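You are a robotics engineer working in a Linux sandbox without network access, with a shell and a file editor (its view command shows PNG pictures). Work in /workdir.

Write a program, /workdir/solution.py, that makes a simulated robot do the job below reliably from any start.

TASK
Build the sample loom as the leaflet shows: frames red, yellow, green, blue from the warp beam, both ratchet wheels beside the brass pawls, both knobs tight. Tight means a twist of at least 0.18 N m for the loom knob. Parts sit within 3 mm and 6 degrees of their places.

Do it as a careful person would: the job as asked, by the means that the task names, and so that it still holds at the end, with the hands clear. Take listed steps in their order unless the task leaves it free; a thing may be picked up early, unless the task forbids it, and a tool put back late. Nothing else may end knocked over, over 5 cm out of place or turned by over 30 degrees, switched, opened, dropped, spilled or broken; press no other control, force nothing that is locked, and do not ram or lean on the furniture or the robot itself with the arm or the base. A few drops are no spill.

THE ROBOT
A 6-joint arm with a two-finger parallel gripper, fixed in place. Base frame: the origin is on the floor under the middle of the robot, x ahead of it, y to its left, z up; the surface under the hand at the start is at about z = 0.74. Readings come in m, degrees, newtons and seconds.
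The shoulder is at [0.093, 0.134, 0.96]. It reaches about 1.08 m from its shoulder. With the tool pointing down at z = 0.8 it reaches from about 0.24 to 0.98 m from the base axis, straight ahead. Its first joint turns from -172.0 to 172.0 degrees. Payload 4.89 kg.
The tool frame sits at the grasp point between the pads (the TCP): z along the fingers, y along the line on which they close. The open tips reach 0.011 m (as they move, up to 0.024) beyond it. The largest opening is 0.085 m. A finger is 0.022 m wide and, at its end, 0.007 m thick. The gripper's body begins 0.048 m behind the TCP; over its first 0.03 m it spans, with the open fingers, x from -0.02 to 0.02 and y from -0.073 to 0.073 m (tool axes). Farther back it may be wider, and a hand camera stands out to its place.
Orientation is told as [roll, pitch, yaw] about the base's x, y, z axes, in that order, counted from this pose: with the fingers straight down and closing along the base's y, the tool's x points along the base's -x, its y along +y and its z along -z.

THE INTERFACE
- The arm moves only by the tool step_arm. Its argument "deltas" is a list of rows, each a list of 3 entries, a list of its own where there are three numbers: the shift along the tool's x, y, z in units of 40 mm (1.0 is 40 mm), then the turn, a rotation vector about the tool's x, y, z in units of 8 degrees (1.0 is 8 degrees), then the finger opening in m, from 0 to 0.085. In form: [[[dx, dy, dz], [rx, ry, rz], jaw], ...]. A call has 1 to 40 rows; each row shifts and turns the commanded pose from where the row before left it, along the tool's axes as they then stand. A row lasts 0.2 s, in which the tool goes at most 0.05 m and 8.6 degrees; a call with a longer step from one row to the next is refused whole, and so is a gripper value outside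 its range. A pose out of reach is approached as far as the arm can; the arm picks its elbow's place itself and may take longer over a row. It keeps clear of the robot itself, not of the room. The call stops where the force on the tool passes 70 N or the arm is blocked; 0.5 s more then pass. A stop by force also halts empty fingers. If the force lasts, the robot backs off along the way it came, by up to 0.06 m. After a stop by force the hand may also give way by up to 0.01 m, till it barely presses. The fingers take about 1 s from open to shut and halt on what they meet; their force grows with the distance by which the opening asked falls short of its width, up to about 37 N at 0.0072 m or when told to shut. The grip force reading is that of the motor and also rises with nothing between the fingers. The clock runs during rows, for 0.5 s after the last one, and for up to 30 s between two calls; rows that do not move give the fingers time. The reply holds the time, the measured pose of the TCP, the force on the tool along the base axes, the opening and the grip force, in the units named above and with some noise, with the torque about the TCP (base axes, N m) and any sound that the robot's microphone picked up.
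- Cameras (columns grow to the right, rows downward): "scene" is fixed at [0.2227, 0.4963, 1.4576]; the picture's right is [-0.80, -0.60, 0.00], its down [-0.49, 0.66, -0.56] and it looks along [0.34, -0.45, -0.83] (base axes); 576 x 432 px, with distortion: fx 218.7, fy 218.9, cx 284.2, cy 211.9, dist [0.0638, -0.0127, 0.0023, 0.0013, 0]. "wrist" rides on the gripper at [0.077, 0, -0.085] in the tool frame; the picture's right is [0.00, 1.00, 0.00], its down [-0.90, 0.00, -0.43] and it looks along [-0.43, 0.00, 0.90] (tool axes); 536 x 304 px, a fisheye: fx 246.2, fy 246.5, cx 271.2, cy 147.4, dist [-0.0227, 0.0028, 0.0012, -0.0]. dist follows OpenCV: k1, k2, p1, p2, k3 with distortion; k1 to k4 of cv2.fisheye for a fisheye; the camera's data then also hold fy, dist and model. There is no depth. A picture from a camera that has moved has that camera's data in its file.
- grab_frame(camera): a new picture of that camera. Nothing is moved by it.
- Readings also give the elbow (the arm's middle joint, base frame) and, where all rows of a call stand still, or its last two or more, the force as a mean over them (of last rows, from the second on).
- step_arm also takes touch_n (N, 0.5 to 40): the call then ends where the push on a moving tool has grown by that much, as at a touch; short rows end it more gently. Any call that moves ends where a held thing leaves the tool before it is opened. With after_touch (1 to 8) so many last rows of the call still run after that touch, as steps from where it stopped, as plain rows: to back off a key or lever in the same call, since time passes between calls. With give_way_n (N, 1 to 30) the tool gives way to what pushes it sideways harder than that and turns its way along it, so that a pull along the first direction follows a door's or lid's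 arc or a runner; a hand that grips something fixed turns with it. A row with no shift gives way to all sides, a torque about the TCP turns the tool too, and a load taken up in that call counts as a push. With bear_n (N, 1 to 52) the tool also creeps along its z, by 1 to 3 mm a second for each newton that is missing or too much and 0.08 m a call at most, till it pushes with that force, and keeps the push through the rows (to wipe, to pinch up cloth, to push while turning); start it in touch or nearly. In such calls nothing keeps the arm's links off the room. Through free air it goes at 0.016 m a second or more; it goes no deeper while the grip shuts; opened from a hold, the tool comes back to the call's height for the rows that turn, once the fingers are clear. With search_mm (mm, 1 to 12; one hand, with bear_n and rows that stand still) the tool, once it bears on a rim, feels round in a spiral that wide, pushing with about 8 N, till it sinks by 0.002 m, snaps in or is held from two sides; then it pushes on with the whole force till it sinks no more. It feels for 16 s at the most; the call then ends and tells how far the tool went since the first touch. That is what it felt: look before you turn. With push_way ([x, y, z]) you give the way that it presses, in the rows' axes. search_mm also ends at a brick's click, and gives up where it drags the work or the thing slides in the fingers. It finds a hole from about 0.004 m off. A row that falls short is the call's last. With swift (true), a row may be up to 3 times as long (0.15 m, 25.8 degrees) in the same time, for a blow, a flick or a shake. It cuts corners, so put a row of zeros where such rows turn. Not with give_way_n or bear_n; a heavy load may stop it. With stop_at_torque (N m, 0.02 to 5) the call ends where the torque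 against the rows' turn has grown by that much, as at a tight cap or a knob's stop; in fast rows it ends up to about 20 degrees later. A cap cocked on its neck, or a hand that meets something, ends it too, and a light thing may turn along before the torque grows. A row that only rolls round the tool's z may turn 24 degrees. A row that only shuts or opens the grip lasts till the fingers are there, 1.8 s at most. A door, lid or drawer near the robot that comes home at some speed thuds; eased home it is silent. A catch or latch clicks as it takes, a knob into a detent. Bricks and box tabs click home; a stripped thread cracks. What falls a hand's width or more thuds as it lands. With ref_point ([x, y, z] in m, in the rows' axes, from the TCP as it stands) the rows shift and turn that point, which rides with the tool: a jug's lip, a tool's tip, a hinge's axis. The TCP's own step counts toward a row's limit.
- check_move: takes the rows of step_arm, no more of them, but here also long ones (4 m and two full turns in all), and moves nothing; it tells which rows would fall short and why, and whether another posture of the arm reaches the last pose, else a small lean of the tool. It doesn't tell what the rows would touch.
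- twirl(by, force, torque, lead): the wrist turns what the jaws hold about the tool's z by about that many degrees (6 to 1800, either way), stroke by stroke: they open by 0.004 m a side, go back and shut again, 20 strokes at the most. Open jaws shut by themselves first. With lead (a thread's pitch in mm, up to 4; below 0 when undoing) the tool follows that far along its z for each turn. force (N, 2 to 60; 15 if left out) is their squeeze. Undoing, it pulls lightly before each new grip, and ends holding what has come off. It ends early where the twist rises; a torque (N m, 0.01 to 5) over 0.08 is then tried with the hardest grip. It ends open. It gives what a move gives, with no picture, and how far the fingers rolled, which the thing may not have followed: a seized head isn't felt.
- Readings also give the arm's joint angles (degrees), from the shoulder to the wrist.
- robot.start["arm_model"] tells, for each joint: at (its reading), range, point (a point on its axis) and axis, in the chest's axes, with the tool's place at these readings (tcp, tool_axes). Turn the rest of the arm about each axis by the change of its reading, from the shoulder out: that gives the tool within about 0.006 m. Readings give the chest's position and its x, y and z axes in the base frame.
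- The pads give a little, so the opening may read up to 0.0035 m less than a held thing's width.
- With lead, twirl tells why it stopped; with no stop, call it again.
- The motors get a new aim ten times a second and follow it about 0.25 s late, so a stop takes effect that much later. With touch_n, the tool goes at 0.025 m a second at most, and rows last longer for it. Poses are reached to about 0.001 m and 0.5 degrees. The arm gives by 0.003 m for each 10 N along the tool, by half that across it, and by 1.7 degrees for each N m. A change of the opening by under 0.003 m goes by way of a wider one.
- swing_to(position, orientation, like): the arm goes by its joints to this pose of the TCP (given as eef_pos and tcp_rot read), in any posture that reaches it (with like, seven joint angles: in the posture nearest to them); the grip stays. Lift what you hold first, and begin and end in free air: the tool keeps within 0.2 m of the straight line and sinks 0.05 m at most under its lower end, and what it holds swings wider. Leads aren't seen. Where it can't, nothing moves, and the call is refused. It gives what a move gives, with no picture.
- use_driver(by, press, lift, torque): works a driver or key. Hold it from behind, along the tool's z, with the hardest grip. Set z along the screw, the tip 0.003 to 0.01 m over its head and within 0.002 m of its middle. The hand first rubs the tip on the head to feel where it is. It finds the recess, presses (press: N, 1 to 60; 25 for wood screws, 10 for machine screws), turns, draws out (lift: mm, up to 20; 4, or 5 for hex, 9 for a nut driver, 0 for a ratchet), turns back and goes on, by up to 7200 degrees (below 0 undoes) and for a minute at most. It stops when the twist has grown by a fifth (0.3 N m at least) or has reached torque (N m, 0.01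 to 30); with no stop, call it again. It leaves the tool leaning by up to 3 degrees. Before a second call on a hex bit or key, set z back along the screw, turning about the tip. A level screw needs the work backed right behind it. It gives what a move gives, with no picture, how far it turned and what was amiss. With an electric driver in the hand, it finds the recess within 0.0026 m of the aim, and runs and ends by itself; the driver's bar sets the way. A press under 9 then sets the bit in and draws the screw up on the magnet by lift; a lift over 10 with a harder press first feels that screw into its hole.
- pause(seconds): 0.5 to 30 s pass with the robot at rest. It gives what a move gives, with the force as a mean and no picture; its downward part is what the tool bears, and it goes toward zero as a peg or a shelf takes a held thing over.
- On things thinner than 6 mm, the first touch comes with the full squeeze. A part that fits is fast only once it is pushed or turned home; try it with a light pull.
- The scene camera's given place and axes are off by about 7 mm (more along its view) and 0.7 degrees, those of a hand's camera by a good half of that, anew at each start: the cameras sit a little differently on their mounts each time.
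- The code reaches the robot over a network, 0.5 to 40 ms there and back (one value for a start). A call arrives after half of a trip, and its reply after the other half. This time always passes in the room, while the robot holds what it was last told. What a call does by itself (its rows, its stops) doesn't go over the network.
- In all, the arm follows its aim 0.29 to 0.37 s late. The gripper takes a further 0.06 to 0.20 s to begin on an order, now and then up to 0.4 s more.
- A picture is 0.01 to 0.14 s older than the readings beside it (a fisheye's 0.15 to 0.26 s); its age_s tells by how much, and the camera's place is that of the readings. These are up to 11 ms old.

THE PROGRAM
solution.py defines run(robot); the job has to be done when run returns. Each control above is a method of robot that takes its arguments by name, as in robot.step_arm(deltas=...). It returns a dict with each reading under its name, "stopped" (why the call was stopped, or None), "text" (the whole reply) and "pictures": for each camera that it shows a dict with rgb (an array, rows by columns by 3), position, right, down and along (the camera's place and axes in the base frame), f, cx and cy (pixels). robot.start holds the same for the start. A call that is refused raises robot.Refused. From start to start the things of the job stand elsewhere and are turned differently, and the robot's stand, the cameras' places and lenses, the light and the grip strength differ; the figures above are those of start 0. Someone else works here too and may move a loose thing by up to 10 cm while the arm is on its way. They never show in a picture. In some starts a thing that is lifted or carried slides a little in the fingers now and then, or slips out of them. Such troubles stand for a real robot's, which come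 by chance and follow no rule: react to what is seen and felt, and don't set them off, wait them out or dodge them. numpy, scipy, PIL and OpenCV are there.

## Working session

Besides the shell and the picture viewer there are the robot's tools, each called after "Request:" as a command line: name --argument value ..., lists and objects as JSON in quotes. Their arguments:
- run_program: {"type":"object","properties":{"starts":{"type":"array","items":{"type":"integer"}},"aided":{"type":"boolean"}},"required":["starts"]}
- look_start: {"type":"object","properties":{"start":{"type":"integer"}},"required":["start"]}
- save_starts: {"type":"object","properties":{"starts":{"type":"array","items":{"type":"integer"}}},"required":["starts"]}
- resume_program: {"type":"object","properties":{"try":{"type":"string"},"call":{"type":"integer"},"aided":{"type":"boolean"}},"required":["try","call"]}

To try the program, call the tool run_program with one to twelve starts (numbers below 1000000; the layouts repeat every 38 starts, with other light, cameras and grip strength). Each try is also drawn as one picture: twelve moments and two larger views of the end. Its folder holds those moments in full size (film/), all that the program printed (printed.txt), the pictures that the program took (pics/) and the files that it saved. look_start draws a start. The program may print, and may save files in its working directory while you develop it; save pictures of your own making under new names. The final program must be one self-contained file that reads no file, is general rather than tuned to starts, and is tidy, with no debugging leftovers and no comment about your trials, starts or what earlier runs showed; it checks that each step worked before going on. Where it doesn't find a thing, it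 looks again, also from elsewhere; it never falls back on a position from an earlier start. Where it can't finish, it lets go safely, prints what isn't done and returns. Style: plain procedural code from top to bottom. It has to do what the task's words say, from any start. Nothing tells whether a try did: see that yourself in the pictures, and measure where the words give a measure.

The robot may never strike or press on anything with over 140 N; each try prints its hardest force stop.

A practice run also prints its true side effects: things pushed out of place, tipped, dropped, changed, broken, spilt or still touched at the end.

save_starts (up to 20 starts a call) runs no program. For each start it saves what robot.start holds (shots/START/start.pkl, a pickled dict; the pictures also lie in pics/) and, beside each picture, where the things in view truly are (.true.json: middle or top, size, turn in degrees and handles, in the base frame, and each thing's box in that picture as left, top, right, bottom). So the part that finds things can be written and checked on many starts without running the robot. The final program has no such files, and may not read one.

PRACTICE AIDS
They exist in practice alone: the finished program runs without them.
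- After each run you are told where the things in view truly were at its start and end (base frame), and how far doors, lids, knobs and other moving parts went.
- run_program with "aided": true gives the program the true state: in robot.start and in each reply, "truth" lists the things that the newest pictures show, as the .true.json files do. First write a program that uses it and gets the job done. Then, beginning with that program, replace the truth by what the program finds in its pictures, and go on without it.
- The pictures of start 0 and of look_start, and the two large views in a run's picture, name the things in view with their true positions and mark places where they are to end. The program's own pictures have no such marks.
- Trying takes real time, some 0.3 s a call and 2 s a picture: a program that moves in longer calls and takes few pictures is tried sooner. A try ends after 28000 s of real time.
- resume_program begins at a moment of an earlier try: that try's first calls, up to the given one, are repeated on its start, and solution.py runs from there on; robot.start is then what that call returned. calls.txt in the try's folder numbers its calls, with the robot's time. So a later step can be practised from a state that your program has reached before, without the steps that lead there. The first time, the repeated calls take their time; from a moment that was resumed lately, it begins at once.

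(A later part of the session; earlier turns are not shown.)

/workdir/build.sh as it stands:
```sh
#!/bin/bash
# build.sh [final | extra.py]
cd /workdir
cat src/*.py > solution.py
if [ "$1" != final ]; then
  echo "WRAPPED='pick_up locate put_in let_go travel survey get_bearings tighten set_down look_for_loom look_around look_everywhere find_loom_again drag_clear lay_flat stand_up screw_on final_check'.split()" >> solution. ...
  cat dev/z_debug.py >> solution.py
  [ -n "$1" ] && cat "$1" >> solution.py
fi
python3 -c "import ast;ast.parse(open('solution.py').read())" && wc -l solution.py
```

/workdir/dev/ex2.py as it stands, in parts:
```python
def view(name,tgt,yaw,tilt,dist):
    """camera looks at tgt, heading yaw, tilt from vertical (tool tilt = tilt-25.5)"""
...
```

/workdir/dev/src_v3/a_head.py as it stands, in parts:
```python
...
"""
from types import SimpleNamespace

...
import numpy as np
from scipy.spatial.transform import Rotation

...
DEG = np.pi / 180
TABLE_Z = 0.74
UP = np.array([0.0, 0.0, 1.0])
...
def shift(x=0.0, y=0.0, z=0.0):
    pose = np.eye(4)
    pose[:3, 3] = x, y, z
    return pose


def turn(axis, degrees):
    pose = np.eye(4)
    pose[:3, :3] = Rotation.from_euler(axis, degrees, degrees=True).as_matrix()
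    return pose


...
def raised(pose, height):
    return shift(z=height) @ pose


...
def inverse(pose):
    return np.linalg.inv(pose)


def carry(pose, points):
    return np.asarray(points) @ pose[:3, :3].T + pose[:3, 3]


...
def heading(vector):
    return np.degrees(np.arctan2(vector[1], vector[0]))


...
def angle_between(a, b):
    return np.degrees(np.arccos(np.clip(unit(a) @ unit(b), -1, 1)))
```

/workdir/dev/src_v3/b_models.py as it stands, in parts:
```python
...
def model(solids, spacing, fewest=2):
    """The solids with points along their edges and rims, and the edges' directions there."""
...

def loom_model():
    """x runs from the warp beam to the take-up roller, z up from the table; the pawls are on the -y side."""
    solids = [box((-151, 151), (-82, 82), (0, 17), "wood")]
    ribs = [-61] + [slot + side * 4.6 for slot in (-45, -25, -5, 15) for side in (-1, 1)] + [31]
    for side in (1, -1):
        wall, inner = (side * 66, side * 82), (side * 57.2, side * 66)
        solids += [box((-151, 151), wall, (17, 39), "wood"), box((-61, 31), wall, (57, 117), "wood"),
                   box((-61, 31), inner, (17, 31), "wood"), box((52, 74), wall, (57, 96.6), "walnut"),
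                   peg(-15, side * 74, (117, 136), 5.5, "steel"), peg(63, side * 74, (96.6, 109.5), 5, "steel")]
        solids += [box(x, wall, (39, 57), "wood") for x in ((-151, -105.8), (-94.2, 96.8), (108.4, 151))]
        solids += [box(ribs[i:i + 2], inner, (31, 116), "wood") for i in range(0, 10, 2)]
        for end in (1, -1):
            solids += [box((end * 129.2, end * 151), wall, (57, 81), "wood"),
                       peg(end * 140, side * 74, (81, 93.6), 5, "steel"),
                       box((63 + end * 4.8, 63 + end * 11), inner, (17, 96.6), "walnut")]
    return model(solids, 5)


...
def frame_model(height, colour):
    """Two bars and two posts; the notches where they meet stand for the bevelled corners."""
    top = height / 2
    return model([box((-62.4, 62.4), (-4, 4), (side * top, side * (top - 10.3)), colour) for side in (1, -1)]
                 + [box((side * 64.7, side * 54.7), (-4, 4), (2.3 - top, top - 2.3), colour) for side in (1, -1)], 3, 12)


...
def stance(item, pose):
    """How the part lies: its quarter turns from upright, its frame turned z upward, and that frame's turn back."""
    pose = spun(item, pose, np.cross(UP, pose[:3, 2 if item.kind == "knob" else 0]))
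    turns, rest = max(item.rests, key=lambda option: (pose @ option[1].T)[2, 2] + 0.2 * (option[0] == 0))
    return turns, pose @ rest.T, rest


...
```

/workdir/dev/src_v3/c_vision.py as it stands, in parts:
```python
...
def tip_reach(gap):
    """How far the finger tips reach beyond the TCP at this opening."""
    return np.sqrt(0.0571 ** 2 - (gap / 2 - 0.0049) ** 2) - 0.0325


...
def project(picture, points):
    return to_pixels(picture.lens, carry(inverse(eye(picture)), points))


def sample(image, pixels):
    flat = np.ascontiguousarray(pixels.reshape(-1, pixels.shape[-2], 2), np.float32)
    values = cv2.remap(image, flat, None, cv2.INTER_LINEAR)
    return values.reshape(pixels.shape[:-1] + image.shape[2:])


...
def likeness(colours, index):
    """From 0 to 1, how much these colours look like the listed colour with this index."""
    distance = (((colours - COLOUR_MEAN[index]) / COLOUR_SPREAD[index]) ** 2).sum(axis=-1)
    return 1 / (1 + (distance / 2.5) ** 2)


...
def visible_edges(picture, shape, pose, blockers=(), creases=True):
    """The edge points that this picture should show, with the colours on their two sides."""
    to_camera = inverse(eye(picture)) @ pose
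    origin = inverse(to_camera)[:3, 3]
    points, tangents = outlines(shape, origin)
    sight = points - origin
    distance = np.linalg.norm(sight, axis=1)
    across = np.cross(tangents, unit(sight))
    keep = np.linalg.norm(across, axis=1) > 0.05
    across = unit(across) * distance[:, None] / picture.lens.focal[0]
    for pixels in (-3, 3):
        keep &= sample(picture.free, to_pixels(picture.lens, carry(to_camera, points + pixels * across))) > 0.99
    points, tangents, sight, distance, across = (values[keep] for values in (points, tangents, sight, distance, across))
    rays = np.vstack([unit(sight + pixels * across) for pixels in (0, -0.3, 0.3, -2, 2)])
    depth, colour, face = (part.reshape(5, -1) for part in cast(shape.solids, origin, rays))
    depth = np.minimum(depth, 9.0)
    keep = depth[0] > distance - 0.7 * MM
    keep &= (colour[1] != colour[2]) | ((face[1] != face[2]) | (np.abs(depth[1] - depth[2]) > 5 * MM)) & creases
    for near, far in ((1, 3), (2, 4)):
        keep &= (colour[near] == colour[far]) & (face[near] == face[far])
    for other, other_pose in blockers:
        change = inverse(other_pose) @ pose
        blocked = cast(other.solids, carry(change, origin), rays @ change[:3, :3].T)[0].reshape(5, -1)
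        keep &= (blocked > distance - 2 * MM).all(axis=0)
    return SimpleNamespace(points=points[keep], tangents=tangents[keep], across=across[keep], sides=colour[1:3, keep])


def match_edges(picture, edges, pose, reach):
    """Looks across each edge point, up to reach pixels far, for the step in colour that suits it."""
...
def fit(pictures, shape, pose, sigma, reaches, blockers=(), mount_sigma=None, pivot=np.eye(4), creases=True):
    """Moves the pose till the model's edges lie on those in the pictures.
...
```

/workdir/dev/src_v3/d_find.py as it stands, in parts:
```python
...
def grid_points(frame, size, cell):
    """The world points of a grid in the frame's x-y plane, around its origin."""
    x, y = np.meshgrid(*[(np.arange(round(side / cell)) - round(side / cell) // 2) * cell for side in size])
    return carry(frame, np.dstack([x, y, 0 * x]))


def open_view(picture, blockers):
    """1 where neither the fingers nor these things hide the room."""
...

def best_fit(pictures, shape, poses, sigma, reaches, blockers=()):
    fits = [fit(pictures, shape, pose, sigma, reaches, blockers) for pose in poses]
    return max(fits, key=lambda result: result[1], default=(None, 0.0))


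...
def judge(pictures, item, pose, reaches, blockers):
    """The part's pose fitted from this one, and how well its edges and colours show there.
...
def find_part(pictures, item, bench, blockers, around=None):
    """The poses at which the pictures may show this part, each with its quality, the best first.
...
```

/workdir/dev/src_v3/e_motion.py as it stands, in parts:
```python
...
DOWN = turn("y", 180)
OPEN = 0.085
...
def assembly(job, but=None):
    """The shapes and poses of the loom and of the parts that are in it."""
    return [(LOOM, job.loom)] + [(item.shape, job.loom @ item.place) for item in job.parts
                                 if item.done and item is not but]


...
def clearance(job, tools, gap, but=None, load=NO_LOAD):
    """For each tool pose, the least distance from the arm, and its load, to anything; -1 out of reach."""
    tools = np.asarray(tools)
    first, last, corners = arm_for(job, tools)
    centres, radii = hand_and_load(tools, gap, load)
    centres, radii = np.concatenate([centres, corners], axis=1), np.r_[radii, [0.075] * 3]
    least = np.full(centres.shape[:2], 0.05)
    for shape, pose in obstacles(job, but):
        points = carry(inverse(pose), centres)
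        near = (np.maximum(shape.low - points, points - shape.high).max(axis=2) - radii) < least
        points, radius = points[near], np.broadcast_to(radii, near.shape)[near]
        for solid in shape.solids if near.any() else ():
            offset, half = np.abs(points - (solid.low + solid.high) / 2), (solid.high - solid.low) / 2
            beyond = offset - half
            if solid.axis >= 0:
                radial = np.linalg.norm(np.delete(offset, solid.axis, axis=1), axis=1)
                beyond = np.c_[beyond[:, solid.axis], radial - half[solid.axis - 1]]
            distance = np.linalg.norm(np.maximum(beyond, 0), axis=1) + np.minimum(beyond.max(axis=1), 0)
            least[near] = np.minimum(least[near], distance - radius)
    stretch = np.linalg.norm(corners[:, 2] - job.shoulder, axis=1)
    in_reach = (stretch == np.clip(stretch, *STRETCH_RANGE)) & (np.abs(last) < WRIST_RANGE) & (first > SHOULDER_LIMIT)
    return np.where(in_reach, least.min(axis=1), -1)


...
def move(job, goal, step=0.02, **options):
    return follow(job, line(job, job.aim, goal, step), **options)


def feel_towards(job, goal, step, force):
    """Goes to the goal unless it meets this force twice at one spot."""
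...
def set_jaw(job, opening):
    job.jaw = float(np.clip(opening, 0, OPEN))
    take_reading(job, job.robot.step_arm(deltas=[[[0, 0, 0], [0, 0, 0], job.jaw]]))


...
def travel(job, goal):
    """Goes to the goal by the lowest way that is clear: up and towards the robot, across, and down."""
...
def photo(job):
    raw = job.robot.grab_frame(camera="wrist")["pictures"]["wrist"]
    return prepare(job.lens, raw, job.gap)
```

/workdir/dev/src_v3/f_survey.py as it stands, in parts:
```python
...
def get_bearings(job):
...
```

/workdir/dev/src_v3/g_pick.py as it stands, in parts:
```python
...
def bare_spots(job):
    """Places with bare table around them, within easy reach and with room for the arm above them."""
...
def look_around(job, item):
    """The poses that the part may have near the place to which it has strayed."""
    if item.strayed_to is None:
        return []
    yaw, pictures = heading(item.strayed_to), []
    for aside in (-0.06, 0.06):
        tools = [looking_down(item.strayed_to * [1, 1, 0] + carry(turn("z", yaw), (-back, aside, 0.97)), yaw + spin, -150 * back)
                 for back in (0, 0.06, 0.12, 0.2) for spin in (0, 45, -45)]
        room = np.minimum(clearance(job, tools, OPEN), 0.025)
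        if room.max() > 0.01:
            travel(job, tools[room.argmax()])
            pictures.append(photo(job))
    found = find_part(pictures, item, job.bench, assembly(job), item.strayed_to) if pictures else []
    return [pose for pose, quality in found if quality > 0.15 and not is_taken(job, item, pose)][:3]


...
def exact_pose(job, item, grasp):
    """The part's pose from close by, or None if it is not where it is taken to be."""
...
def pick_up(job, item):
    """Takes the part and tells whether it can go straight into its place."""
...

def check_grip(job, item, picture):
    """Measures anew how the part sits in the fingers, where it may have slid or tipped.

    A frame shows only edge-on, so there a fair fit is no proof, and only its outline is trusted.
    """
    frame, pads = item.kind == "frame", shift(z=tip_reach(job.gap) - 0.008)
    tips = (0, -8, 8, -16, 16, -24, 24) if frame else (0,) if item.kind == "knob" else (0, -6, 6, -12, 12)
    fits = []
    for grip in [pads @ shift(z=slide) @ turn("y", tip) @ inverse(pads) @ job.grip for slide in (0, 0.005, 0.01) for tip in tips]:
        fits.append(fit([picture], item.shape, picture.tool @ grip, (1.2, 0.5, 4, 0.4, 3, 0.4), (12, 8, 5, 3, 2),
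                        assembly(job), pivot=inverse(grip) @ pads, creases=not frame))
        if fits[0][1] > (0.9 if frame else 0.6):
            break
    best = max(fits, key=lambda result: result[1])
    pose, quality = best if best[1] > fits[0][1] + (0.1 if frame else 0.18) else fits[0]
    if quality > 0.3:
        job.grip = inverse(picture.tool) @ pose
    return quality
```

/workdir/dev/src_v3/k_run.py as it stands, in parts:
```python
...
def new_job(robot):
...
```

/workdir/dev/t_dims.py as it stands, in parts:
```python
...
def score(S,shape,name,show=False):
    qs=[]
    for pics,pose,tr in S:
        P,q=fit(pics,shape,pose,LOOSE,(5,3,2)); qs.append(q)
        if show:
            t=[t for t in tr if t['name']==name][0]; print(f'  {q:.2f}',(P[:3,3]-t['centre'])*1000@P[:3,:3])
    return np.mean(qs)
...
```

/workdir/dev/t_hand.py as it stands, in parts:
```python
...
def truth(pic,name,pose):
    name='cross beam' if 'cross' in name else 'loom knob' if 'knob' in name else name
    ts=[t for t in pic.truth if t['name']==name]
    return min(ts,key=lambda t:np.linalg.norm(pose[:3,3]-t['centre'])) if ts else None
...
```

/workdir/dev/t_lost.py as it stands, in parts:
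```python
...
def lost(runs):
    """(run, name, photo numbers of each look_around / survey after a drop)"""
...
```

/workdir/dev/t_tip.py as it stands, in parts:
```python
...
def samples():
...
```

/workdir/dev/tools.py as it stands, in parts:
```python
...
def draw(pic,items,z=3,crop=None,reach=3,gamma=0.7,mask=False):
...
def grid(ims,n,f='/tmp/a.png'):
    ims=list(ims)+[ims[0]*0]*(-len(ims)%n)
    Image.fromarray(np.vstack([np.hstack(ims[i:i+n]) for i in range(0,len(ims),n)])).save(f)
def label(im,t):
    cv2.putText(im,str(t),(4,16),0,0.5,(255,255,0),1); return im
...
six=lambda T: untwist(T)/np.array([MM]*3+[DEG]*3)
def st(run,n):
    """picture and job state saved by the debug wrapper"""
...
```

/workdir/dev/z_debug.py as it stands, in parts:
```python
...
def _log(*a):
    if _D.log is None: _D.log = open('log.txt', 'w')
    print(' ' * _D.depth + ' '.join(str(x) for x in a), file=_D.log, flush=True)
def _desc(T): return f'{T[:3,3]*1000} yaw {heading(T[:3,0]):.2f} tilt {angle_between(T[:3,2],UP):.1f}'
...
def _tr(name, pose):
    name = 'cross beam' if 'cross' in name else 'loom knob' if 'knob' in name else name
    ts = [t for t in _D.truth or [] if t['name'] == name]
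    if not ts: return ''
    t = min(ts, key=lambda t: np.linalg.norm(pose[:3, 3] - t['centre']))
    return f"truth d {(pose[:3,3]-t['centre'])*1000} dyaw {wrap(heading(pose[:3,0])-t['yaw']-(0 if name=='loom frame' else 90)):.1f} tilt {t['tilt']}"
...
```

```bash
cd /workdir && python3 - <<'E'
import re
s=open('src/c_vision.py').read()
s=s.replace("keep &= (colour[near] == colour[far]) & (face[near] == face[far])","keep &= (colour[near] == colour[far]) & ((face[near] == face[far]) | (not creases))")
open('src/c_vision.py','w').write(s)
s=open('src/g_pick.py').read()
i=s.index('def check_grip')
s=s[:i]+'''def check_grip(job, item, picture):
    """Measures anew how the part sits in the fingers, where it may have slid or tipped, and tells how well it shows.

    A frame held by a bar shows edge-on, so there only its outline is trusted, and only close to where it was.
    """
    edge_on, pads = job.width < 0.01, shift(z=tip_reach(job.gap) - 0.008)
    slips = [(0, 0)] if edge_on else product((0, 0.005, 0.01), (0,) if item.kind == "knob" else (0, -6, 6, -12, 12))
    fits = []
    for slide, tip in slips:
        grip = pads @ shift(z=slide) @ turn("y", tip) @ inverse(pads) @ job.grip
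        fits.append(fit([picture], item.shape, picture.tool @ grip, (0.1 if edge_on else 1.2, 0.5, 4, 0.4, 3, 0.4),
                        (12, 8, 5, 3, 2), assembly(job), pivot=inverse(grip) @ pads, creases=not edge_on))
        if fits[0][1] > 0.6:
            break
    best = max(fits, key=lambda result: result[1])
    pose, quality = best if best[1] > fits[0][1] + 0.18 else fits[0]
    if quality > 0.3:
        job.grip = inverse(picture.tool) @ pose
    return quality


def end_shows(job, item, picture):
    """Whether the end of a frame that is held edge-on shows where it should, if that is in view."""
    pose = picture.tool @ job.grip
    edges = visible_edges(picture, item.shape, pose, creases=False)
    end = (np.abs(edges.tangents[:, 1]) > 0.9) & (carry(job.grip, edges.points)[:, 0] > 0)
    return float(np.median(match_edges(picture, edges, pose, 2).score[end])) if end.any() else -1
'''
open('src/g_pick.py','w').write(s)
s=open('src/a_head.py').read()
s=s.replace("from types import","from itertools import product\nfrom types import")
open('src/a_head.py','w').write(s)
E
cat > dev/t_tip2.py <<'E'
exec(open('/workdir/dev/t_tip.py').read().split("\nif __name__")[0])
import sys
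ims=[];R=[]
for tag,name,pic,job,nominal,true in samples():
    it=job.by[name]; job.grip=nominal; job.width=.008; q=check_grip(job,it,pic); e_=end_shows(job,it,pic)
    P=pic.tool@job.grip; t=truth(pic,name,P)
    if t is None: continue
    tilt=90-angle_between(P[:3,0],UP); tt=min(t['tilt'],180-t['tilt'])
    chk=(P[:3,3]-t['centre'])*1000@(P[:3,:3]); terr=abs(tilt)-tt if true is None else six(inverse(true)@job.grip)[4]
    ch=six(inverse(nominal)@job.grip)[4]; tr=six(inverse(nominal)@(true if true is not None else nominal))[[2,4]]
    ok=e_>0.15 and abs(ch)<6
    bad=abs(chk[0])>2.2 or abs(terr)>2.5
    R.append((ok,bad,abs(tr[1])>6,e_,q))
    if ok==bad and (bad or abs(tr[1])<6) or ok and e_<0.3:
        print(tag,name[:6],'ok' if ok else 'REJ',f'q {q:.2f} end {e_:.2f} change {ch:.1f} terr {terr:.1f}','truth d',chk,'set',tr)
        ims.append(label(draw(pic,[(it.shape,P)],z=3,mask=True)[:,3*231:3*311],f'{tag} {q:.2f}'))
R=np.array(R); print(len(R),'ok',R[:,0].sum(),'ok&bad',(R[:,0]*R[:,1]).sum(),'rej&good&small',((1-R[:,0])*(1-R[:,1])*(1-R[:,2])).sum(),'end pct',np.percentile(R[R[:,1]==0,3],[2,5,20,50]),'q',np.percentile(R[R[:,1]==0,4],[2,5,20,50])); grid(ims[:8],8) if ims else 0
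E
export OMP_NUM_THREADS=1; time python3 dev/t_tip2.py
```

```text
1 35 red he ok q 0.68 end 0.70 change -4.2 terr 7.8 truth d [-2.86  0.6   5.54] set [ -2.   -12.02]
1 55 red he ok q 0.73 end 0.72 change -4.6 terr 7.4 truth d [-3.06 -0.05  4.55] set [ -4.37 -12.03]
1 73 red he ok q 0.72 end 0.71 change -5.8 terr 6.3 truth d [-3.15  0.35  4.16] set [ -5.56 -12.07]
1 186 reed ok q 0.68 end 0.53 change -5.0 terr 6.7 truth d [-2.42  0.14  5.37] set [ -7.07 -11.75]
13 261 reed ok q 0.44 end 0.18 change -1.0 terr 10.9 truth d [-4.13  0.   -2.38] set [  0.57 -11.93]
13 278 reed ok q 0.51 end 0.34 change -4.3 terr 7.7 truth d [-3.08 -0.33  6.19] set [ -2.69 -12.01]
17 36 red he ok q 0.66 end 0.71 change -5.7 terr 6.4 truth d [-3.91 -0.12  6.11] set [ -8.23 -12.11]
17 71 red he ok q 0.55 end 0.75 change -4.7 terr 13.0 truth d [-5.66  0.07  4.2 ] set [ -4.37 -17.71]
17 107 yellow ok q 0.70 end 0.25 change 3.2 terr -0.7 truth d [ 0.32  0.18 -1.04] set [-0.44  3.98]
17 181 green  REJ q 0.57 end 0.11 change 2.2 terr 2.2 truth d [-0.68 -0.07  1.94] set [-3.07 -0.07]
17 257 reed ok q 0.59 end 0.52 change -1.7 terr 10.2 truth d [-2.94  0.17  1.86] set [ -3.41 -11.89]
17 275 reed ok q 0.88 end 0.24 change -0.1 terr 0.0 truth d [ 0.66  0.36 -0.43] set [-2.81 -0.13]
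17 293 reed ok q 0.42 end 0.33 change -3.9 terr 14.0 truth d [-4.94  0.04  1.36] set [ -2.07 -17.89]
2 57 red he ok q 0.67 end 0.74 change -5.2 terr 6.7 truth d [-3.83 -0.6   5.14] set [ -4.66 -11.96]
2 152 green  REJ q 0.85 end -1.00 change -3.2 terr 1.0 truth d [0.25 0.46 0.02] set [-3.29 -4.21]
n0 159 blue h ok q 0.73 end 0.23 change -2.3 terr -0.3 truth d [-2.52  0.29  2.54] set [0. 0.]
n0 245 blue h ok q 0.84 end 0.29 change -0.8 terr -0.6 truth d [-1.21 -0.14 -1.23] set [-0. -0.]
n14 363 green  ok q 0.73 end 0.25 change -1.2 terr 0.1 truth d [-0.32  0.31 -0.92] set [ 0. -0.]
n14 387 blue h ok q 0.76 end 0.19 change -0.4 terr 0.4 truth d [-0.18 -0.47 -0.47] set [ 0. -0.]
n54 123 red he ok q 0.49 end 0.22 change -3.4 terr -59.2 truth d [-19.84  -0.88 -23.42] set [ 0. -0.]
n8 57 red he ok q 0.78 end 0.26 change -0.7 terr 0.6 truth d [-1.17  0.4  -0.1 ] set [0. 0.]
172 ok 125.0 ok&bad 13.0 rej&good&small 2.0 end pct [0.21 0.26 0.4  0.58] q [0.74 0.76 0.83 0.9 ]
real	0m54.995s
user	0m52.583s
sys	0m1.608s
```

```bash
cd /workdir && cat > dev/t_tip3.py <<'E'
exec(open('/workdir/dev/t_tip.py').read().split("\nif __name__")[0])
S=list(samples())
def frame_model2(height,colour,sp,few):
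    m=frame_model(height,colour); return model(m.solids,sp,few)
for sp,few in ((3,12),(8,12)):
    R=[]
    for tag,name,pic,job,nominal,true in S:
        it=job.by[name]; it.shape=model(it.shape.solids,sp,few); job.grip=nominal; job.width=.008; q=check_grip(job,it,pic); e_=end_shows(job,it,pic)
        P=pic.tool@job.grip; t=truth(pic,name,P)
        if t is None: continue
        tilt=90-angle_between(P[:3,0],UP); tt=min(t['tilt'],180-t['tilt'])
        chk=(P[:3,3]-t['centre'])*1000@(P[:3,:3]); terr=abs(tilt)-tt if true is None else six(inverse(true)@job.grip)[4]
        ch=six(inverse(nominal)@job.grip)[4]
        R.append((abs(chk[0])>2.6 or abs(terr)>3,q,e_,ch,terr,tag))
    print(sp,few)
    print('bad:',' | '.join(f'{r[1]:.2f} {r[2]:.2f} {r[3]:.0f}' for r in sorted([r for r in R if r[0]],key=lambda r:-r[1])))
    print('good:',' | '.join(f'{r[1]:.2f} {r[2]:.2f} {r[3]:.0f}' for r in sorted([r for r in R if not r[0]],key=lambda r:r[1])[:16]))
E
export OMP_NUM_THREADS=1; time python3 dev/t_tip3.py
```

```text
3 12
bad: 0.73 0.12 5 | 0.73 0.72 -5 | 0.72 0.71 -6 | 0.71 -1.00 0 | 0.71 0.08 4 | 0.68 0.70 -4 | 0.68 0.07 4 | 0.68 0.53 -5 | 0.68 0.06 2 | 0.67 0.74 -5 | 0.66 0.03 -1 | 0.66 0.71 -6 | 0.65 0.08 -1 | 0.65 0.11 3 | 0.64 0.07 -0 | 0.63 0.06 7 | 0.62 0.04 -3 | 0.61 0.08 4 | 0.61 0.05 -0 | 0.60 0.09 4 | 0.60 0.05 -2 | 0.59 0.52 -2 | 0.59 0.08 -2 | 0.59 0.10 -2 | 0.58 0.08 3 | 0.57 -1.00 1 | 0.56 0.05 1 | 0.56 0.07 2 | 0.56 0.08 2 | 0.55 0.75 -5 | 0.55 0.08 3 | 0.54 0.08 5 | 0.53 0.05 2 | 0.53 0.06 3 | 0.52 0.07 3 | 0.52 0.01 -3 | 0.52 0.06 1 | 0.52 0.06 2 | 0.51 0.05 1 | 0.51 0.34 -4 | 0.51 0.08 5 | 0.50 0.07 5 | 0.50 0.08 2 | 0.50 0.09 1 | 0.49 0.22 -3 | 0.49 0.08 2 | 0.46 0.05 1 | 0.46 0.08 1 | 0.45 0.06 1 | 0.44 0.18 -1 | 0.42 0.33 -4 | 0.40 0.04 -0 | 0.30 0.00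 -1 | 0.30 0.05 0 | 0.22 0.01 0
good: 0.57 0.11 2 | 0.70 0.25 3 | 0.73 0.25 -1 | 0.73 0.23 -2 | 0.75 0.32 0 | 0.75 0.51 3 | 0.75 0.53 -1 | 0.76 0.19 -0 | 0.76 0.36 1 | 0.76 0.31 0 | 0.77 0.51 -2 | 0.77 0.50 -2 | 0.77 0.39 -1 | 0.78 0.26 -1 | 0.78 0.70 1 | 0.78 0.69 -1
8 12
bad: 0.74 0.72 -5 | 0.73 0.74 -5 | 0.72 0.70 -4 | 0.66 0.71 -6 | 0.66 0.54 -5 | 0.64 0.06 0 | 0.63 0.03 -1 | 0.59 0.05 1 | 0.57 0.08 -2 | 0.57 0.11 2 | 0.57 0.37 -4 | 0.57 0.13 2 | 0.56 0.06 0 | 0.56 0.52 -2 | 0.55 0.75 -5 | 0.54 0.12 2 | 0.54 0.04 -1 | 0.53 -1.00 0 | 0.53 0.07 -1 | 0.53 0.05 0 | 0.52 0.07 -2 | 0.52 0.07 -1 | 0.52 0.05 -1 | 0.51 0.06 2 | 0.51 0.10 2 | 0.51 0.05 0 | 0.50 0.08 0 | 0.50 0.08 1 | 0.50 0.05 1 | 0.50 0.08 1 | 0.49 0.06 1 | 0.49 0.02 -2 | 0.48 0.09 2 | 0.47 0.07 -1 | 0.47 0.10 -2 | 0.47 0.11 -2 | 0.46 0.06 0 | 0.45 0.08 0 | 0.45 0.07 2 | 0.45 0.06 1 | 0.44 0.07 3 | 0.44 0.18 -1 | 0.41 0.04 1 | 0.41 0.08 0 | 0.40 0.10 1 | 0.40 -1.00 0 | 0.40 0.34 -4 | 0.40 0.06 0 | 0.38 0.22 -3 | 0.38 0.11 0 | 0.38 0.09 1 | 0.37 0.06 1 | 0.34 0.05 -0 | 0.34 0.05 -0 | 0.25 0.07 0 | 0.23 0.01 0 | 0.18 0.01 0
good: 0.58 0.10 2 | 0.64 0.26 3 | 0.66 0.69 1 | 0.67 0.61 -0 | 0.71 0.22 0 | 0.71 0.50 -2 | 0.71 0.24 -1 | 0.71 0.23 -2 | 0.73 0.19 -1 | 0.73 0.33 -1 | 0.73 0.51 3 | 0.74 0.51 -2 | 0.74 0.44 1 | 0.76 0.32 0 | 0.78 0.33 -0 | 0.78 0.38 -1
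real	1m17.310s
user	1m13.485s
sys	0m3.598s
```

```bash
cd /workdir && python3 - <<'E'
s=open('src/b_models.py').read()
s=s.replace('''def loom_model():''','''def distance_to(shape, points):
    """How far these points in the model's frame are from its solids; below 0 inside them."""
    least = np.inf
    for solid in shape.solids:
        offset, half = np.abs(points - (solid.low + solid.high) / 2), (solid.high - solid.low) / 2
        beyond = offset - half
        if solid.axis >= 0:
            radial = np.linalg.norm(np.delete(offset, solid.axis, axis=1), axis=1)
            beyond = np.c_[beyond[:, solid.axis], radial - half[solid.axis - 1]]
        least = np.minimum(least, np.linalg.norm(np.maximum(beyond, 0), axis=1) + np.minimum(beyond.max(axis=1), 0))
    return least


def loom_model():''')
open('src/b_models.py','w').write(s)
s=open('src/e_motion.py').read()
a=s.index("        points, radius = points[near]"); b=s.index("    stretch = np.linalg.norm(corners")
s=s[:a]+'''        if near.any():
            distance = distance_to(shape, points[near]) - np.broadcast_to(radii, near.shape)[near]
            least[near] = np.minimum(least[near], distance)
'''+s[b:]
open('src/e_motion.py','w').write(s)
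s=open('src/d_find.py').read()
s=s.replace('''def best_fit(''','''def tumbled_poses(pictures, item, middle, blockers, count):
    """The poses near this point, however the part lies, at which it best fills what all pictures show in its colour."""
    cell, random = 0.004, np.random.default_rng(0)
    points = np.stack([grid_points(shift(*middle[:2], TABLE_Z + z), (0.44, 0.44), cell) for z in np.arange(-0.006, 0.18, cell)])
    room, views = 1.0, 0
    for picture in pictures:
        pixels = project(picture, points)
        seen = sample(open_view(picture, blockers), pixels) > 0.99
        room, views = np.minimum(room, np.where(seen, sample(likeness(picture.colours, item.colour), pixels), 1)), views + seen
    room = (room * np.minimum(views / 2, 1) ** 2).astype(np.float32)
    probes = random.uniform(item.shape.low - 0.012, item.shape.high + 0.012, (4000, 3))
    distance = distance_to(item.shape, probes)
    inside = (distance < -0.002) & (distance_to(model([s for s in item.shape.solids if s.colour == item.colour], 50), probes) < 0)
    probes = np.vstack([probes[inside][:48], probes[(distance > 0.005) & (distance < 0.011)][:48]])
    seeds = points.reshape(-1, 3)[random.choice(room.size, 4096, p=(room.ravel() + 1e-6) ** 2 / ((room + 1e-6) ** 2).sum())]
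    spins = Rotation.random(len(seeds), random).as_matrix()
    places = seeds - np.einsum("nij,nj->ni", spins, probes[random.integers(48, size=len(seeds))])
    for blur, rounds in ((2.0, 8), (2.0, 12), (1.5, 16), (1.2, 24), (0.8, 40), (0.6, 60)):
        volume, best = ndimage.gaussian_filter(room, blur), np.full(len(places), -np.inf)
        volume[:2] = -1
        for size in np.r_[0, random.uniform(0.2, 1.5, rounds) * blur]:
            new_places = places + random.normal(0, 0.003 * size, places.shape)
            new_spins = spins @ Rotation.from_rotvec(random.normal(0, 5 * DEG * size, places.shape)).as_matrix()
            cells = ((probes @ new_spins.transpose(0, 2, 1) + new_places[:, None] - points[0, 0, 0]) / cell + 0.5).astype(int)
            values = volume[tuple(np.clip(cells[..., ::-1], 0, np.array(room.shape) - 1).T)]
            score = values[:48].mean(axis=0) - 0.7 * np.maximum(values[48:], 0).mean(axis=0)
            better = score > best
            places[better], spins[better], best[better] = new_places[better], new_spins[better], score[better]
        order = np.argsort(-best)[:len(best) // 2]
        places, spins = places[order], spins[order]
    poses = []
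    for place, spin in zip(places, spins):
        pose = np.block([[spin, place[:, None]], [0, 0, 0, 1]])
        if all(np.abs(distance_to(item.shape, carry(inverse(other) @ pose, probes[:48]))).mean() > 0.006 for other in poses):
            poses.append(pose)
    return poses[:count]


def best_fit(''')
open('src/d_find.py','w').write(s)
s=open('src/a_head.py').read()
s=s.replace("from scipy.spatial","from scipy import ndimage\nfrom scipy.spatial")
open('src/a_head.py','w').write(s)
E
cat > dev/t_tumble.py <<'E'
exec(open('/workdir/dev/t_lost.py').read().split("\nif __name__")[0])
seen=set(); ims=[]; n=ok=0
for run,name,kind,ns in lost(sorted(os.path.basename(r) for r in glob.glob(f'/workdir/runs/{sys.argv[1]}'))):
    if kind!='look_around' or not ns: continue
    ps=[st(run,k) for k in ns]; job=ps[-1][1]; pics=[p for p,_ in ps]; it=job.by[name]
    tn='cross beam' if 'cross' in name else 'loom knob' if 'knob' in name else name
    t=[t for t in pics[-1].truth if t['name']==tn]
    if not t: continue
    mid=np.mean([p.tool[:3,3] for p in pics],0); t=min(t,key=lambda t:np.linalg.norm(mid-t['centre']))
    key=(run,name,tuple(np.round(t['centre'],2)))
    if key in seen or np.linalg.norm((mid-t['centre'])[:2])>0.2: continue
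    seen.add(key)
    if 'T' in sys.argv and t['tilt']<8 and it.kind=='frame': continue
    t0=time.time(); P=tumbled_poses(pics,it,mid,assembly(job),4); t1=time.time()
    res=[judge(pics,it,p,(8,5,3,2),assembly(job)) for p in P]
    d=[np.linalg.norm(p[:3,3]-t['centre'])*1000 for p,q in res]; b=int(np.argmax([q for _,q in res]))
    good=d[b]<6; n+=1; ok+=good
    print(run[4:],name[:6],ns[0],t['tilt'],'raw',np.array([np.linalg.norm(p[:3,3]-t['centre'])*1000 for p in P]).round(),'fit',np.round(d),'q',np.array([q for _,q in res]),f'{t1-t0:.1f}s','' if good else 'BAD',flush=True)
    if not good or res[b][1]<0.3:
        ims.append(label(draw(pics[-1],[(it.shape,res[b][0])],2,crop=(400,300)),f'{run[9:]} {name[:6]} {ns[0]}'))
        L=likeness(pics[-1].colours,it.colour); q=copy=SimpleNamespace(**vars(pics[-1])); q.rgb=np.dstack([L]*3)*255
        ims.append(draw(q,[(it.shape,res[b][0])],2,crop=(400,300),gamma=1))
print(ok,n); grid(ims[:24],4) if ims else 0
E
export OMP_NUM_THREADS=1; time python3 dev/t_tumble.py '018*' T
```

```text
start1 red he 38 86 raw [ 4. 71. 52. 72.] fit [ 4. 72. 61. 67.] q [0.75 0.36 0.48 0.49] 2.6s 
start1 blue h 231 88 raw [ 5.  7. 18.  4.] fit [0. 0. 0. 2.] q [0.72 0.73 0.72 0.62] 3.0s 
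start1 blue h 375 90 raw [ 3. 13.  2.  8.] fit [2. 2. 6. 2.] q [0.77 0.77 0.63 0.77] 3.0s 
start1 reed 428 99 raw [ 4. 13.  7. 11.] fit [1. 1. 1. 1.] q [0.74 0.73 0.72 0.73] 3.0s 
start10 blue h 157 102 raw [ 4.  8.  6. 13.] fit [1. 1. 1. 1.] q [0.79 0.75 0.75 0.75] 2.8s 
start12 red he 40 90 raw [ 3. 49. 82. 82.] fit [ 1. 52. 83. 77.] q [0.7  0.6  0.53 0.69] 2.8s 
start12 red he 59 90 raw [ 3. 12. 15. 15.] fit [1. 1. 1. 1.] q [0.74 0.74 0.73 0.74] 2.6s 
start12 red he 74 90 raw [ 2. 12. 15. 23.] fit [2. 2. 2. 2.] q [0.78 0.78 0.78 0.78] 2.7s 
start12 yellow 104 90 raw [70. 44. 31. 58.] fit [64. 40. 35. 61.] q [0.6  0.37 0.43 0.29] 2.8s BAD
start12 green  325 65 raw [ 1.  2. 13. 21.] fit [ 1.  1.  1. 15.] q [0.71 0.73 0.73 0.35] 2.9s 
start12 blue h 443 93 raw [ 4.  5. 12.  2.] fit [1. 1. 1. 1.] q [0.76 0.74 0.76 0.76] 2.8s 
start12 blue h 468 89 raw [ 1. 10.  9. 12.] fit [1. 1. 1. 1.] q [0.75 0.75 0.69 0.75] 2.9s 
start12 blue h 503 87 raw [3. 7. 8. 7.] fit [1. 1. 1. 1.] q [0.79 0.79 0.79 0.79] 3.0s 
start13 blue h 225 91 raw [ 4.  6.  5. 10.] fit [ 1.  1.  1. 12.] q [0.68 0.68 0.68 0.36] 2.9s 
start2 reed 274 33 raw [ 5. 29. 44. 26.] fit [ 9. 25. 39. 24.] q [0.48 0.34 0.36 0.2 ] 3.1s BAD
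start54 red he 40 93 raw [ 4.  5.  6. 17.] fit [1. 1. 1. 1.] q [0.73 0.78 0.73 0.73] 2.7s 
start54 yellow 146 153 raw [  4.   8.  43. 139.] fit [  0.   0.  41. 140.] q [0.76 0.77 0.28 0.36] 2.6s 
start54 green  436 90 raw [ 1.  9. 13. 13.] fit [1. 1. 1. 0.] q [0.65 0.64 0.64 0.69] 2.7s 
start54 blue h 513 40 raw [24.  3. 23. 28.] fit [ 1.  1. 25. 25.] q [0.73 0.73 0.44 0.4 ] 2.7s 
start54 blue h 559 90 raw [ 1.  1.  9. 12.] fit [1. 1. 1. 1.] q [0.71 0.71 0.71 0.71] 2.6s 
start6 reed 201 85 raw [11. 43. 44. 11.] fit [ 9. 41. 41.  1.] q [0.45 0.41 0.33 0.71] 2.8s 
start8 yellow 82 26 raw [  5.  11.  39. 242.] fit [  1.  10.  37. 236.] q [0.76 0.31 0.32 0.07] 2.6s 
start8 blue h 233 90 raw [ 2.  4. 10. 21.] fit [ 1.  1. 14.  9.] q [0.69 0.69 0.24 0.37] 2.4s 
start8 reed 470 62 raw [ 6. 13. 35. 15.] fit [ 4.  1. 33. 17.] q [0.48 0.61 0.37 0.32] 2.7s 
start8 reed 490 80 raw [18. 12. 13. 34.] fit [19. 15.  8. 39.] q [0.34 0.25 0.25 0.28] 2.6s BAD
22 25
real	2m0.561s
user	1m55.766s
sys	0m2.637s
```

View /tmp/a.png

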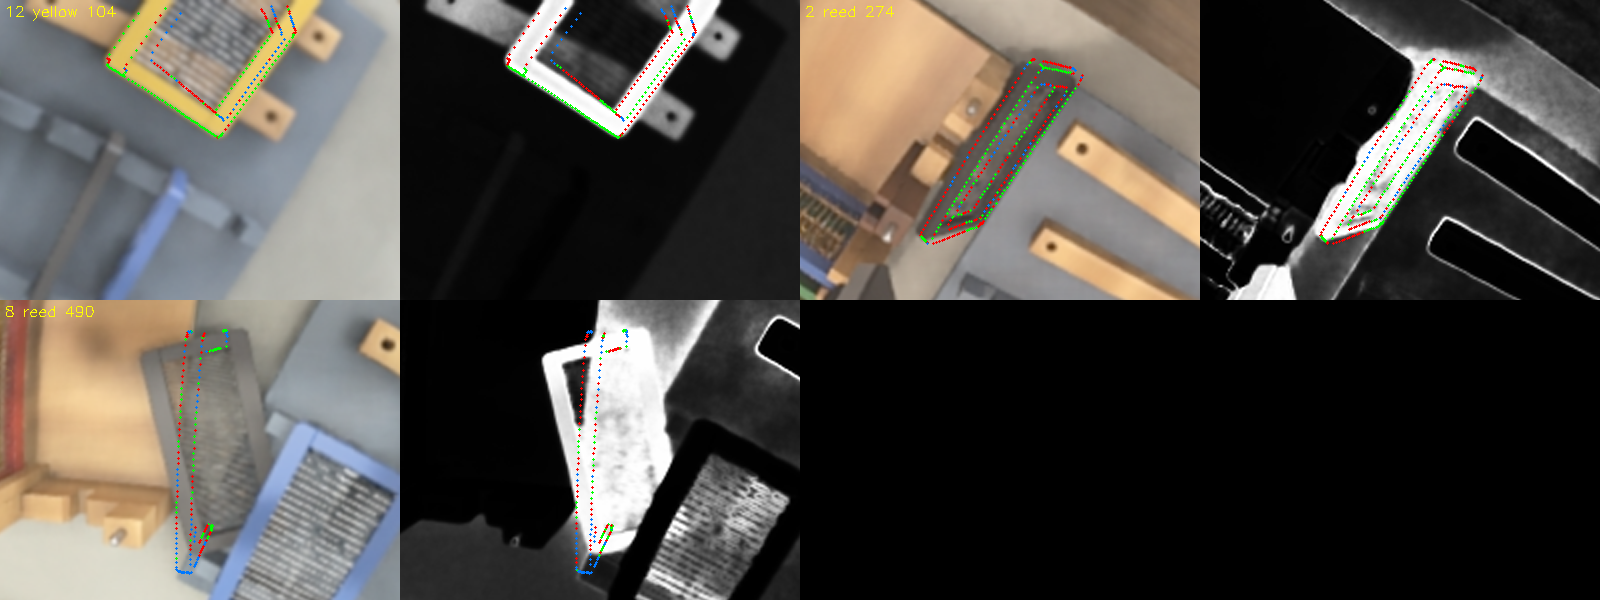

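```bash
cd /workdir && for s in 1 8 12 13; do echo == $s; grep -E -B7 "Setback pick_up the fingers did not" runs/018_start$s/log.txt | grep -v "photo\|> \|< " | sed -e 's/step_arm //' -e 's/: the force.*//' -e 's/, / /g' -e 's/  */ /g' | cut -c1-160;  done; grep -B8 "Setback locate there is no room" runs/018_start1/log.txt runs/018_start12/log.txt | grep "judge 2\|no room\|photo" | cut -c1-180
```

```text
== 1
 settled [ 0.96 -0.37 -0.23 -0.23 0.11 -0.03]
 judge 1 q 0.41 [ 773.52 -324.98 763.18] yaw -75.73 tilt 9.1 truth d [26.52 3.02 -5.82] dyaw 116.3 tilt 99
 #442 rows 12 {'touch_n': 3.5} t 1122.9 p [ 771. -329.1 797.3] r [-10.1 -7.2 104.2] F [-0.3 0.0 0.0] T [0.0 0.0 0.04] gap 27.6 0.1 
 #443 rows 1 {} t 1124.2 p [ 771. -329.1 797.3] r [-10.1 -7.2 104.2] F [-0.4 0.5 -0.2] T [-0.04 -0.01 0.0] gap 0.0 19.1 
 #444 rows 1 {} t 1125.7 p [ 771. -329.1 797.3] r [-10.1 -7.2 104.2] F [0.2 -0.3 0.0] T [0.02 0.0 0.02] gap 28.3 0.2 
 #445 rows 4 {} t 1127.2 p [ 764.2 -337.2 847.2] r [-10.1 -7.2 104.2] F [0.0 0.1 1.0] T [-0.02 -0.02 0.01] gap 28.3 0.2 
 !! Setback pick_up the fingers did not shut on it as planned
== 8
 settled [-0.75 0.81 -0.42 -0.11 -0.23 0.02]
 judge 1 q 0.94 [ 755.82 -290.22 809.79] yaw -49.34 tilt 26.2 truth d [-0.18 0.78 -0.21] dyaw -0.3 tilt 26
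 #114 rows 12 {'touch_n': 3.5} t 278.8 p [ 740.3 -304.8 852. ] r [25.8 -0.4 -49.3] F [0.0 0.0 0.5] T [0.02 0.0 0.02] gap 27.9 0.0 
 #115 rows 1 {} t 280.2 p [ 740.4 -305.2 854.8] r [25.7 -0.1 -49.3] F [-0.9 1.0 6.4] T [0.03 -0.07 0.0] gap 10.6 40.3 
 #116 rows 1 {} t 282.2 p [ 740.6 -305. 856.1] r [25.6 0.0 -49.3] F [0.6 -0.5 -0.2] T [-0.02 -0.01 -0.01] gap 27.9 0.2 
 #117 rows 4 {} t 283.6 p [ 723.5 -320.5 900.9] r [25.6 0.0 -49.3] F [-0.3 -0.5 0.1] T [-0.01 -0.03 0.01] gap 27.9 0.1 
 !! Setback pick_up the fingers did not shut on it as planned
--
 settled [-0.96 -0.23 -0.28 -0.32 0.02 -0.2 ]
 judge 1 q 0.95 [ 755.62 -291.33 810.5 ] yaw -49.34 tilt 24.8 truth d [-0.38 1.67 -0.5 ] dyaw -0.3 tilt 25
 #125 rows 12 {'touch_n': 3.5} t 294.4 p [ 730.6 -292. 852.4] r [24.5 -0.4 -49.2] F [0.4 1.0 0.4] T [-0.02 0.02 0.01] gap 28.3 0.0 
 #126 rows 1 {} t 295.8 p [ 730.7 -292.3 854.1] r [24.6 -0.4 -49.2] F [-1.6 0.9 5.1] T [0.03 0.01 0.0] gap 10.3 40.6 
 #127 rows 1 {} t 297.9 p [ 730.5 -292.3 855.4] r [24.6 -0.4 -49.2] F [-0.9 0.3 0.6] T [0.0 0.02 0.01] gap 28.0 0.2 
 #128 rows 4 {} t 299.3 p [ 714.4 -306.7 901.2] r [24.6 -0.4 -49.2] F [0.0 0.3 0.5] T [0.01 -0.02 0.01] gap 28.0 0.1 
 !! Setback pick_up the fingers did not shut on it as planned
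--
 judge 1 q 0.65 [ 721.54 -335.95 767.94] yaw -25.90 tilt 71.5 truth d [ 0.54 -1.95 -5.06] dyaw -21.9 tilt 62
 #480 rows 12 {'touch_n': 3.5} t 1067.8 p [ 775.8 -357.2 802.4] r [-14.6 16.9 -34.1] F [-1.0 0.5 2.1] T [0.05 -0.04 0.0] gap 85.3 0.2 stopped in row 12
 #481 rows 3 {'touch_n': 3.5} t 1068.8 p [ 775.8 -357.2 802.4] r [-14.6 16.9 -34.1] F [-0.9 0.2 0.8] T [0.02 -0.02 -0.02] gap 85.3 0.3 stopped in row 3
 #482 rows 2 {} t 1069.9 p [ 777.2 -356.6 804.1] r [-14.7 17.0 -34.1] F [-0.1 0.5 -0.3] T [-0.03 0.01 0.01] gap 85.3 0.0 
 #483 rows 1 {} t 1071.9 p [ 776.7 -356.2 804. ] r [-14.7 17.1 -34.1] F [0.0 0.0 0.3] T [-0.01 -0.01 0.01] gap 0.0 32.5 
 #484 rows 1 {} t 1073.9 p [ 776.6 -356. 803.8] r [-14.5 17.1 -34.0] F [-0.4 0.5 -0.1] T [0.02 -0.03 0.0] gap 83.7 0.1 
 #485 rows 4 {} t 1075.5 p [ 794.3 -354. 850. ] r [-14.5 17.1 -34.0] F [-0.2 0.2 0.7] T [0.04 0.0 -0.01] gap 83.7 0.1 
 !! Setback pick_up the fingers did not shut on it as planned
== 12
 settled [-0.19 -0.09 -0.12 -0.18 0.15 -0.02]
 judge 1 q 0.77 [ 522.54 -239.31 748.73] yaw -29.87 tilt 86.5 truth d [ 1.54 -0.31 -0.27] dyaw -36.9 tilt 86
 #494 rows 12 {'touch_n': 3.5} t 1364.3 p [ 573.9 -269.4 766.6] r [0.2 29.5 -30.0] F [0.1 0.2 0.1] T [-0.02 -0.02 -0.01] gap 85.0 0.0 
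 #495 rows 1 {} t 1365.6 p [ 574.3 -271. 770.4] r [-0.1 29.5 -30.2] F [-1.1 -3.5 10.6] T [-0.07 0.14 -0.05] gap 31.2 5.6 stopped in row 1: the held thing left t
 #496 rows 1 {} t 1368.4 p [ 575. -270.9 771.5] r [-0.1 29.4 -30.1] F [0.9 0.2 0.7] T [0.02 0.01 -0.04] gap 85.1 0.0 
 #497 rows 4 {} t 1369.9 p [ 596.2 -283.7 814.5] r [-0.1 29.4 -30.1] F [0.0 1.0 0.3] T [-0.01 -0.01 0.02] gap 85.1 0.0 
 !! Setback pick_up the fingers did not shut on it as planned
--
 settled [-0.08 -0.24 -0.64 0.22 0.09 0.33]
 judge 1 q 0.77 [ 495.91 -222.8 747.39] yaw -1.34 tilt 87.8 truth d [ 0.91 0.2 -1.61] dyaw -46.3 tilt 87
 #512 rows 12 {'touch_n': 3.5} t 1401.8 p [ 556.2 -226.3 767.4] r [-0.4 29.3 -1.8] F [0.9 0.9 0.3] T [-0.03 -0.02 -0.03] gap 85.1 0.1 
 #513 rows 1 {} t 1407.5 p [ 558.8 -228. 773.8] r [-0.7 29.0 -1.7] F [0.8 -3.4 16.5] T [-0.13 0.06 -0.01] gap 0.0 10.4 
 #514 rows 1 {} t 1410.0 p [ 559.1 -227.9 773.8] r [-0.7 29.0 -1.7] F [0.4 0.3 -0.6] T [0.02 0.01 -0.01] gap 85.2 0.1 
 #515 rows 4 {} t 1411.4 p [ 583.1 -228.5 817.2] r [-0.8 28.9 -1.7] F [-0.7 -0.5 0.4] T [0.01 -0.01 0.03] gap 85.2 0.0 
 !! Setback pick_up the fingers did not shut on it as planned
== 13
 settled [-0.75 0.06 -0.27 -0.05 0.1 -0.02]
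 judge 1 q 0.33 [ 449.01 -245.41 778.18] yaw -108.23 tilt 26.2 truth d [-111.99 -35.41 -28.82] dyaw 85.8 tilt 1
 #638 rows 12 {'touch_n': 3.5} t 1610.5 p [ 431.9 -251.7 816.9] r [21.5 -9.8 -107.9] F [-0.4 -0.3 0.7] T [0.04 0.01 0.02] gap 15.2 0.0 
 #639 rows 1 {} t 1611.8 p [ 431.9 -251.7 816.9] r [21.5 -9.8 -107.9] F [0.2 -0.5 -0.3] T [0.05 0.08 -0.01] gap 0.1 17.8 
 #640 rows 1 {} t 1613.0 p [ 431.9 -251.7 816.9] r [21.5 -9.8 -107.9] F [-0.2 -0.2 0.6] T [0.0 0.0 0.01] gap 14.7 0.1 
 #641 rows 4 {} t 1614.5 p [ 416.5 -238.5 862.6] r [21.5 -9.8 -107.9] F [0.3 -0.3 0.2] T [-0.01 -0.01 -0.03] gap 14.7 0.1 
 !! Setback pick_up the fingers did not shut on it as planned
runs/018_start1/log.txt-  #48 photo
runs/018_start1/log.txt-  judge 2 q 0.68 [ 587.23 -245.12  747.92] yaw -16.32 tilt 92.9 truth d [ 0.23 -0.12 -1.08] dyaw -151.3 tilt 86
runs/018_start1/log.txt:  !! Setback locate there is no room to take it
runs/018_start12/log.txt-  #80 photo
runs/018_start12/log.txt-  judge 2 q 0.72 [ 575.12 -314.21  743.12] yaw -32.70 tilt 90.0 truth d [ 1.12 -0.21 -0.88] dyaw -93.7 tilt 90
runs/018_start12/log.txt:  !! Setback locate there is no room to take it
runs/018_start12/log.txt-  #84 photo
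runs/018_start12/log.txt-  judge 2 q 0.74 [ 575.18 -314.23  743.3 ] yaw -32.70 tilt 90.0 truth d [ 1.18 -0.23 -0.7 ] dyaw -93.7 tilt 90
runs/018_start12/log.txt:  !! Setback locate there is no room to take it
runs/018_start12/log.txt-  #88 photo
runs/018_start12/log.txt-  judge 2 q 0.73 [ 575.06 -314.13  743.37] yaw -32.75 tilt 90.0 truth d [ 1.06 -0.13 -0.63] dyaw -93.7 tilt 90
runs/018_start12/log.txt:  !! Setback locate there is no room to take it
runs/018_start12/log.txt-  #419 photo
runs/018_start12/log.txt-  judge 2 q 0.60 [ 621.06 -192.06  758.28] yaw -42.60 tilt 117.0 truth d [ 0.06 -0.06 -1.72] dyaw -0.6 tilt 65
runs/018_start12/log.txt:  !! Setback locate there is no room to take it
runs/018_start12/log.txt-  #423 photo
runs/018_start12/log.txt-  judge 2 q 0.61 [ 621.46 -191.97  758.76] yaw -42.72 tilt 116.8 truth d [ 0.46  0.03 -1.24] dyaw -0.7 tilt 65
runs/018_start12/log.txt:  !! Setback locate there is no room to take it
runs/018_start12/log.txt-  #427 photo
runs/018_start12/log.txt-  judge 2 q 0.65 [ 621.28 -192.03  758.25] yaw -42.56 tilt 116.8 truth d [ 0.28 -0.03 -1.75] dyaw -0.6 tilt 65
runs/018_start12/log.txt:  !! Setback locate there is no room to take it
```

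```bash
cd /workdir && python3 - <<'E'
s=open('src/g_pick.py').read()
s=s.replace("found = find_part(pictures, item, job.bench, assembly(job), item.strayed_to) if pictures else []","found = [judge(pictures, item, pose, (8, 5, 3, 2), assembly(job))\n             for pose in tumbled_poses(pictures, item, item.strayed_to, assembly(job), 6)]")
open('src/g_pick.py','w').write(s)
E
cat > dev/x7.py <<'E'
def dev_run(robot):
    """lay a frame flat on bare table, then feel its inside and try pressing and dragging it"""
    job=new_job(robot); get_bearings(job)
    for item,k in ((job.parts[2],0),(job.parts[6],3)):
        pick_up(job,item)
        spot=bare_spots(job)[k]; yaw=heading(spot)
        tool=shift(*spot)@turn('z',yaw)@turn('x',35)@shift(z=0.095)@DOWN
        travel(job,raised(tool,0.03)); move(job,tool,0.01); set_jaw(job,0.04); job.held=None; item.pose=None; item.strayed_to=spot
        move(job,raised(job.aim,0.08))
        set_jaw(job,OPEN); item.pose=look_around(job,item)[0]; item.pose=exact_pose(job,item,None)
        _,frame,rest=stance(item,item.pose); _log('FLAT',_desc(frame))
        set_jaw(job,0); tip=tip_reach(0)
        for name,x,y in (('bar',0,item.half[2]-0.005),('centre',0,0),('inside',0.03,0.012)):
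            t=shift(*carry(frame,(x,y,0))[:2],TABLE_Z+tip)@turn('z',heading(frame[:3,0])+180*(frame[:3,0]@spot<0))@DOWN
            move(job,raised(t,0.03),0.02); feel_towards(job,raised(t,-0.002),0.001,3.5); _log('POKE',name,(job.tool[2,3]-tip-TABLE_Z)*1000); photo(job); move(job,raised(t,0.03),0.01)
        t=shift(*carry(frame,(0,item.half[2]-0.005,0))[:2],TABLE_Z+tip)@turn('z',heading(frame[:3,0])+180*(frame[:3,0]@spot<0))@DOWN
        move(job,raised(t,0.03),0.02); feel_towards(job,t,0.001,3.5); photo(job); _log('DRAG from',_tr(item.name,frame))
        move(job,shift(*(-0.04*frame[:3,1]))@raised(job.tool,-0.0012),0.003); photo(job); _log('DRAG to',_tr(item.name,frame)); move(job,raised(job.aim,0.08))
        item.done=True
E
./build.sh dev/x7.py
```

```text
1584 solution.py
```

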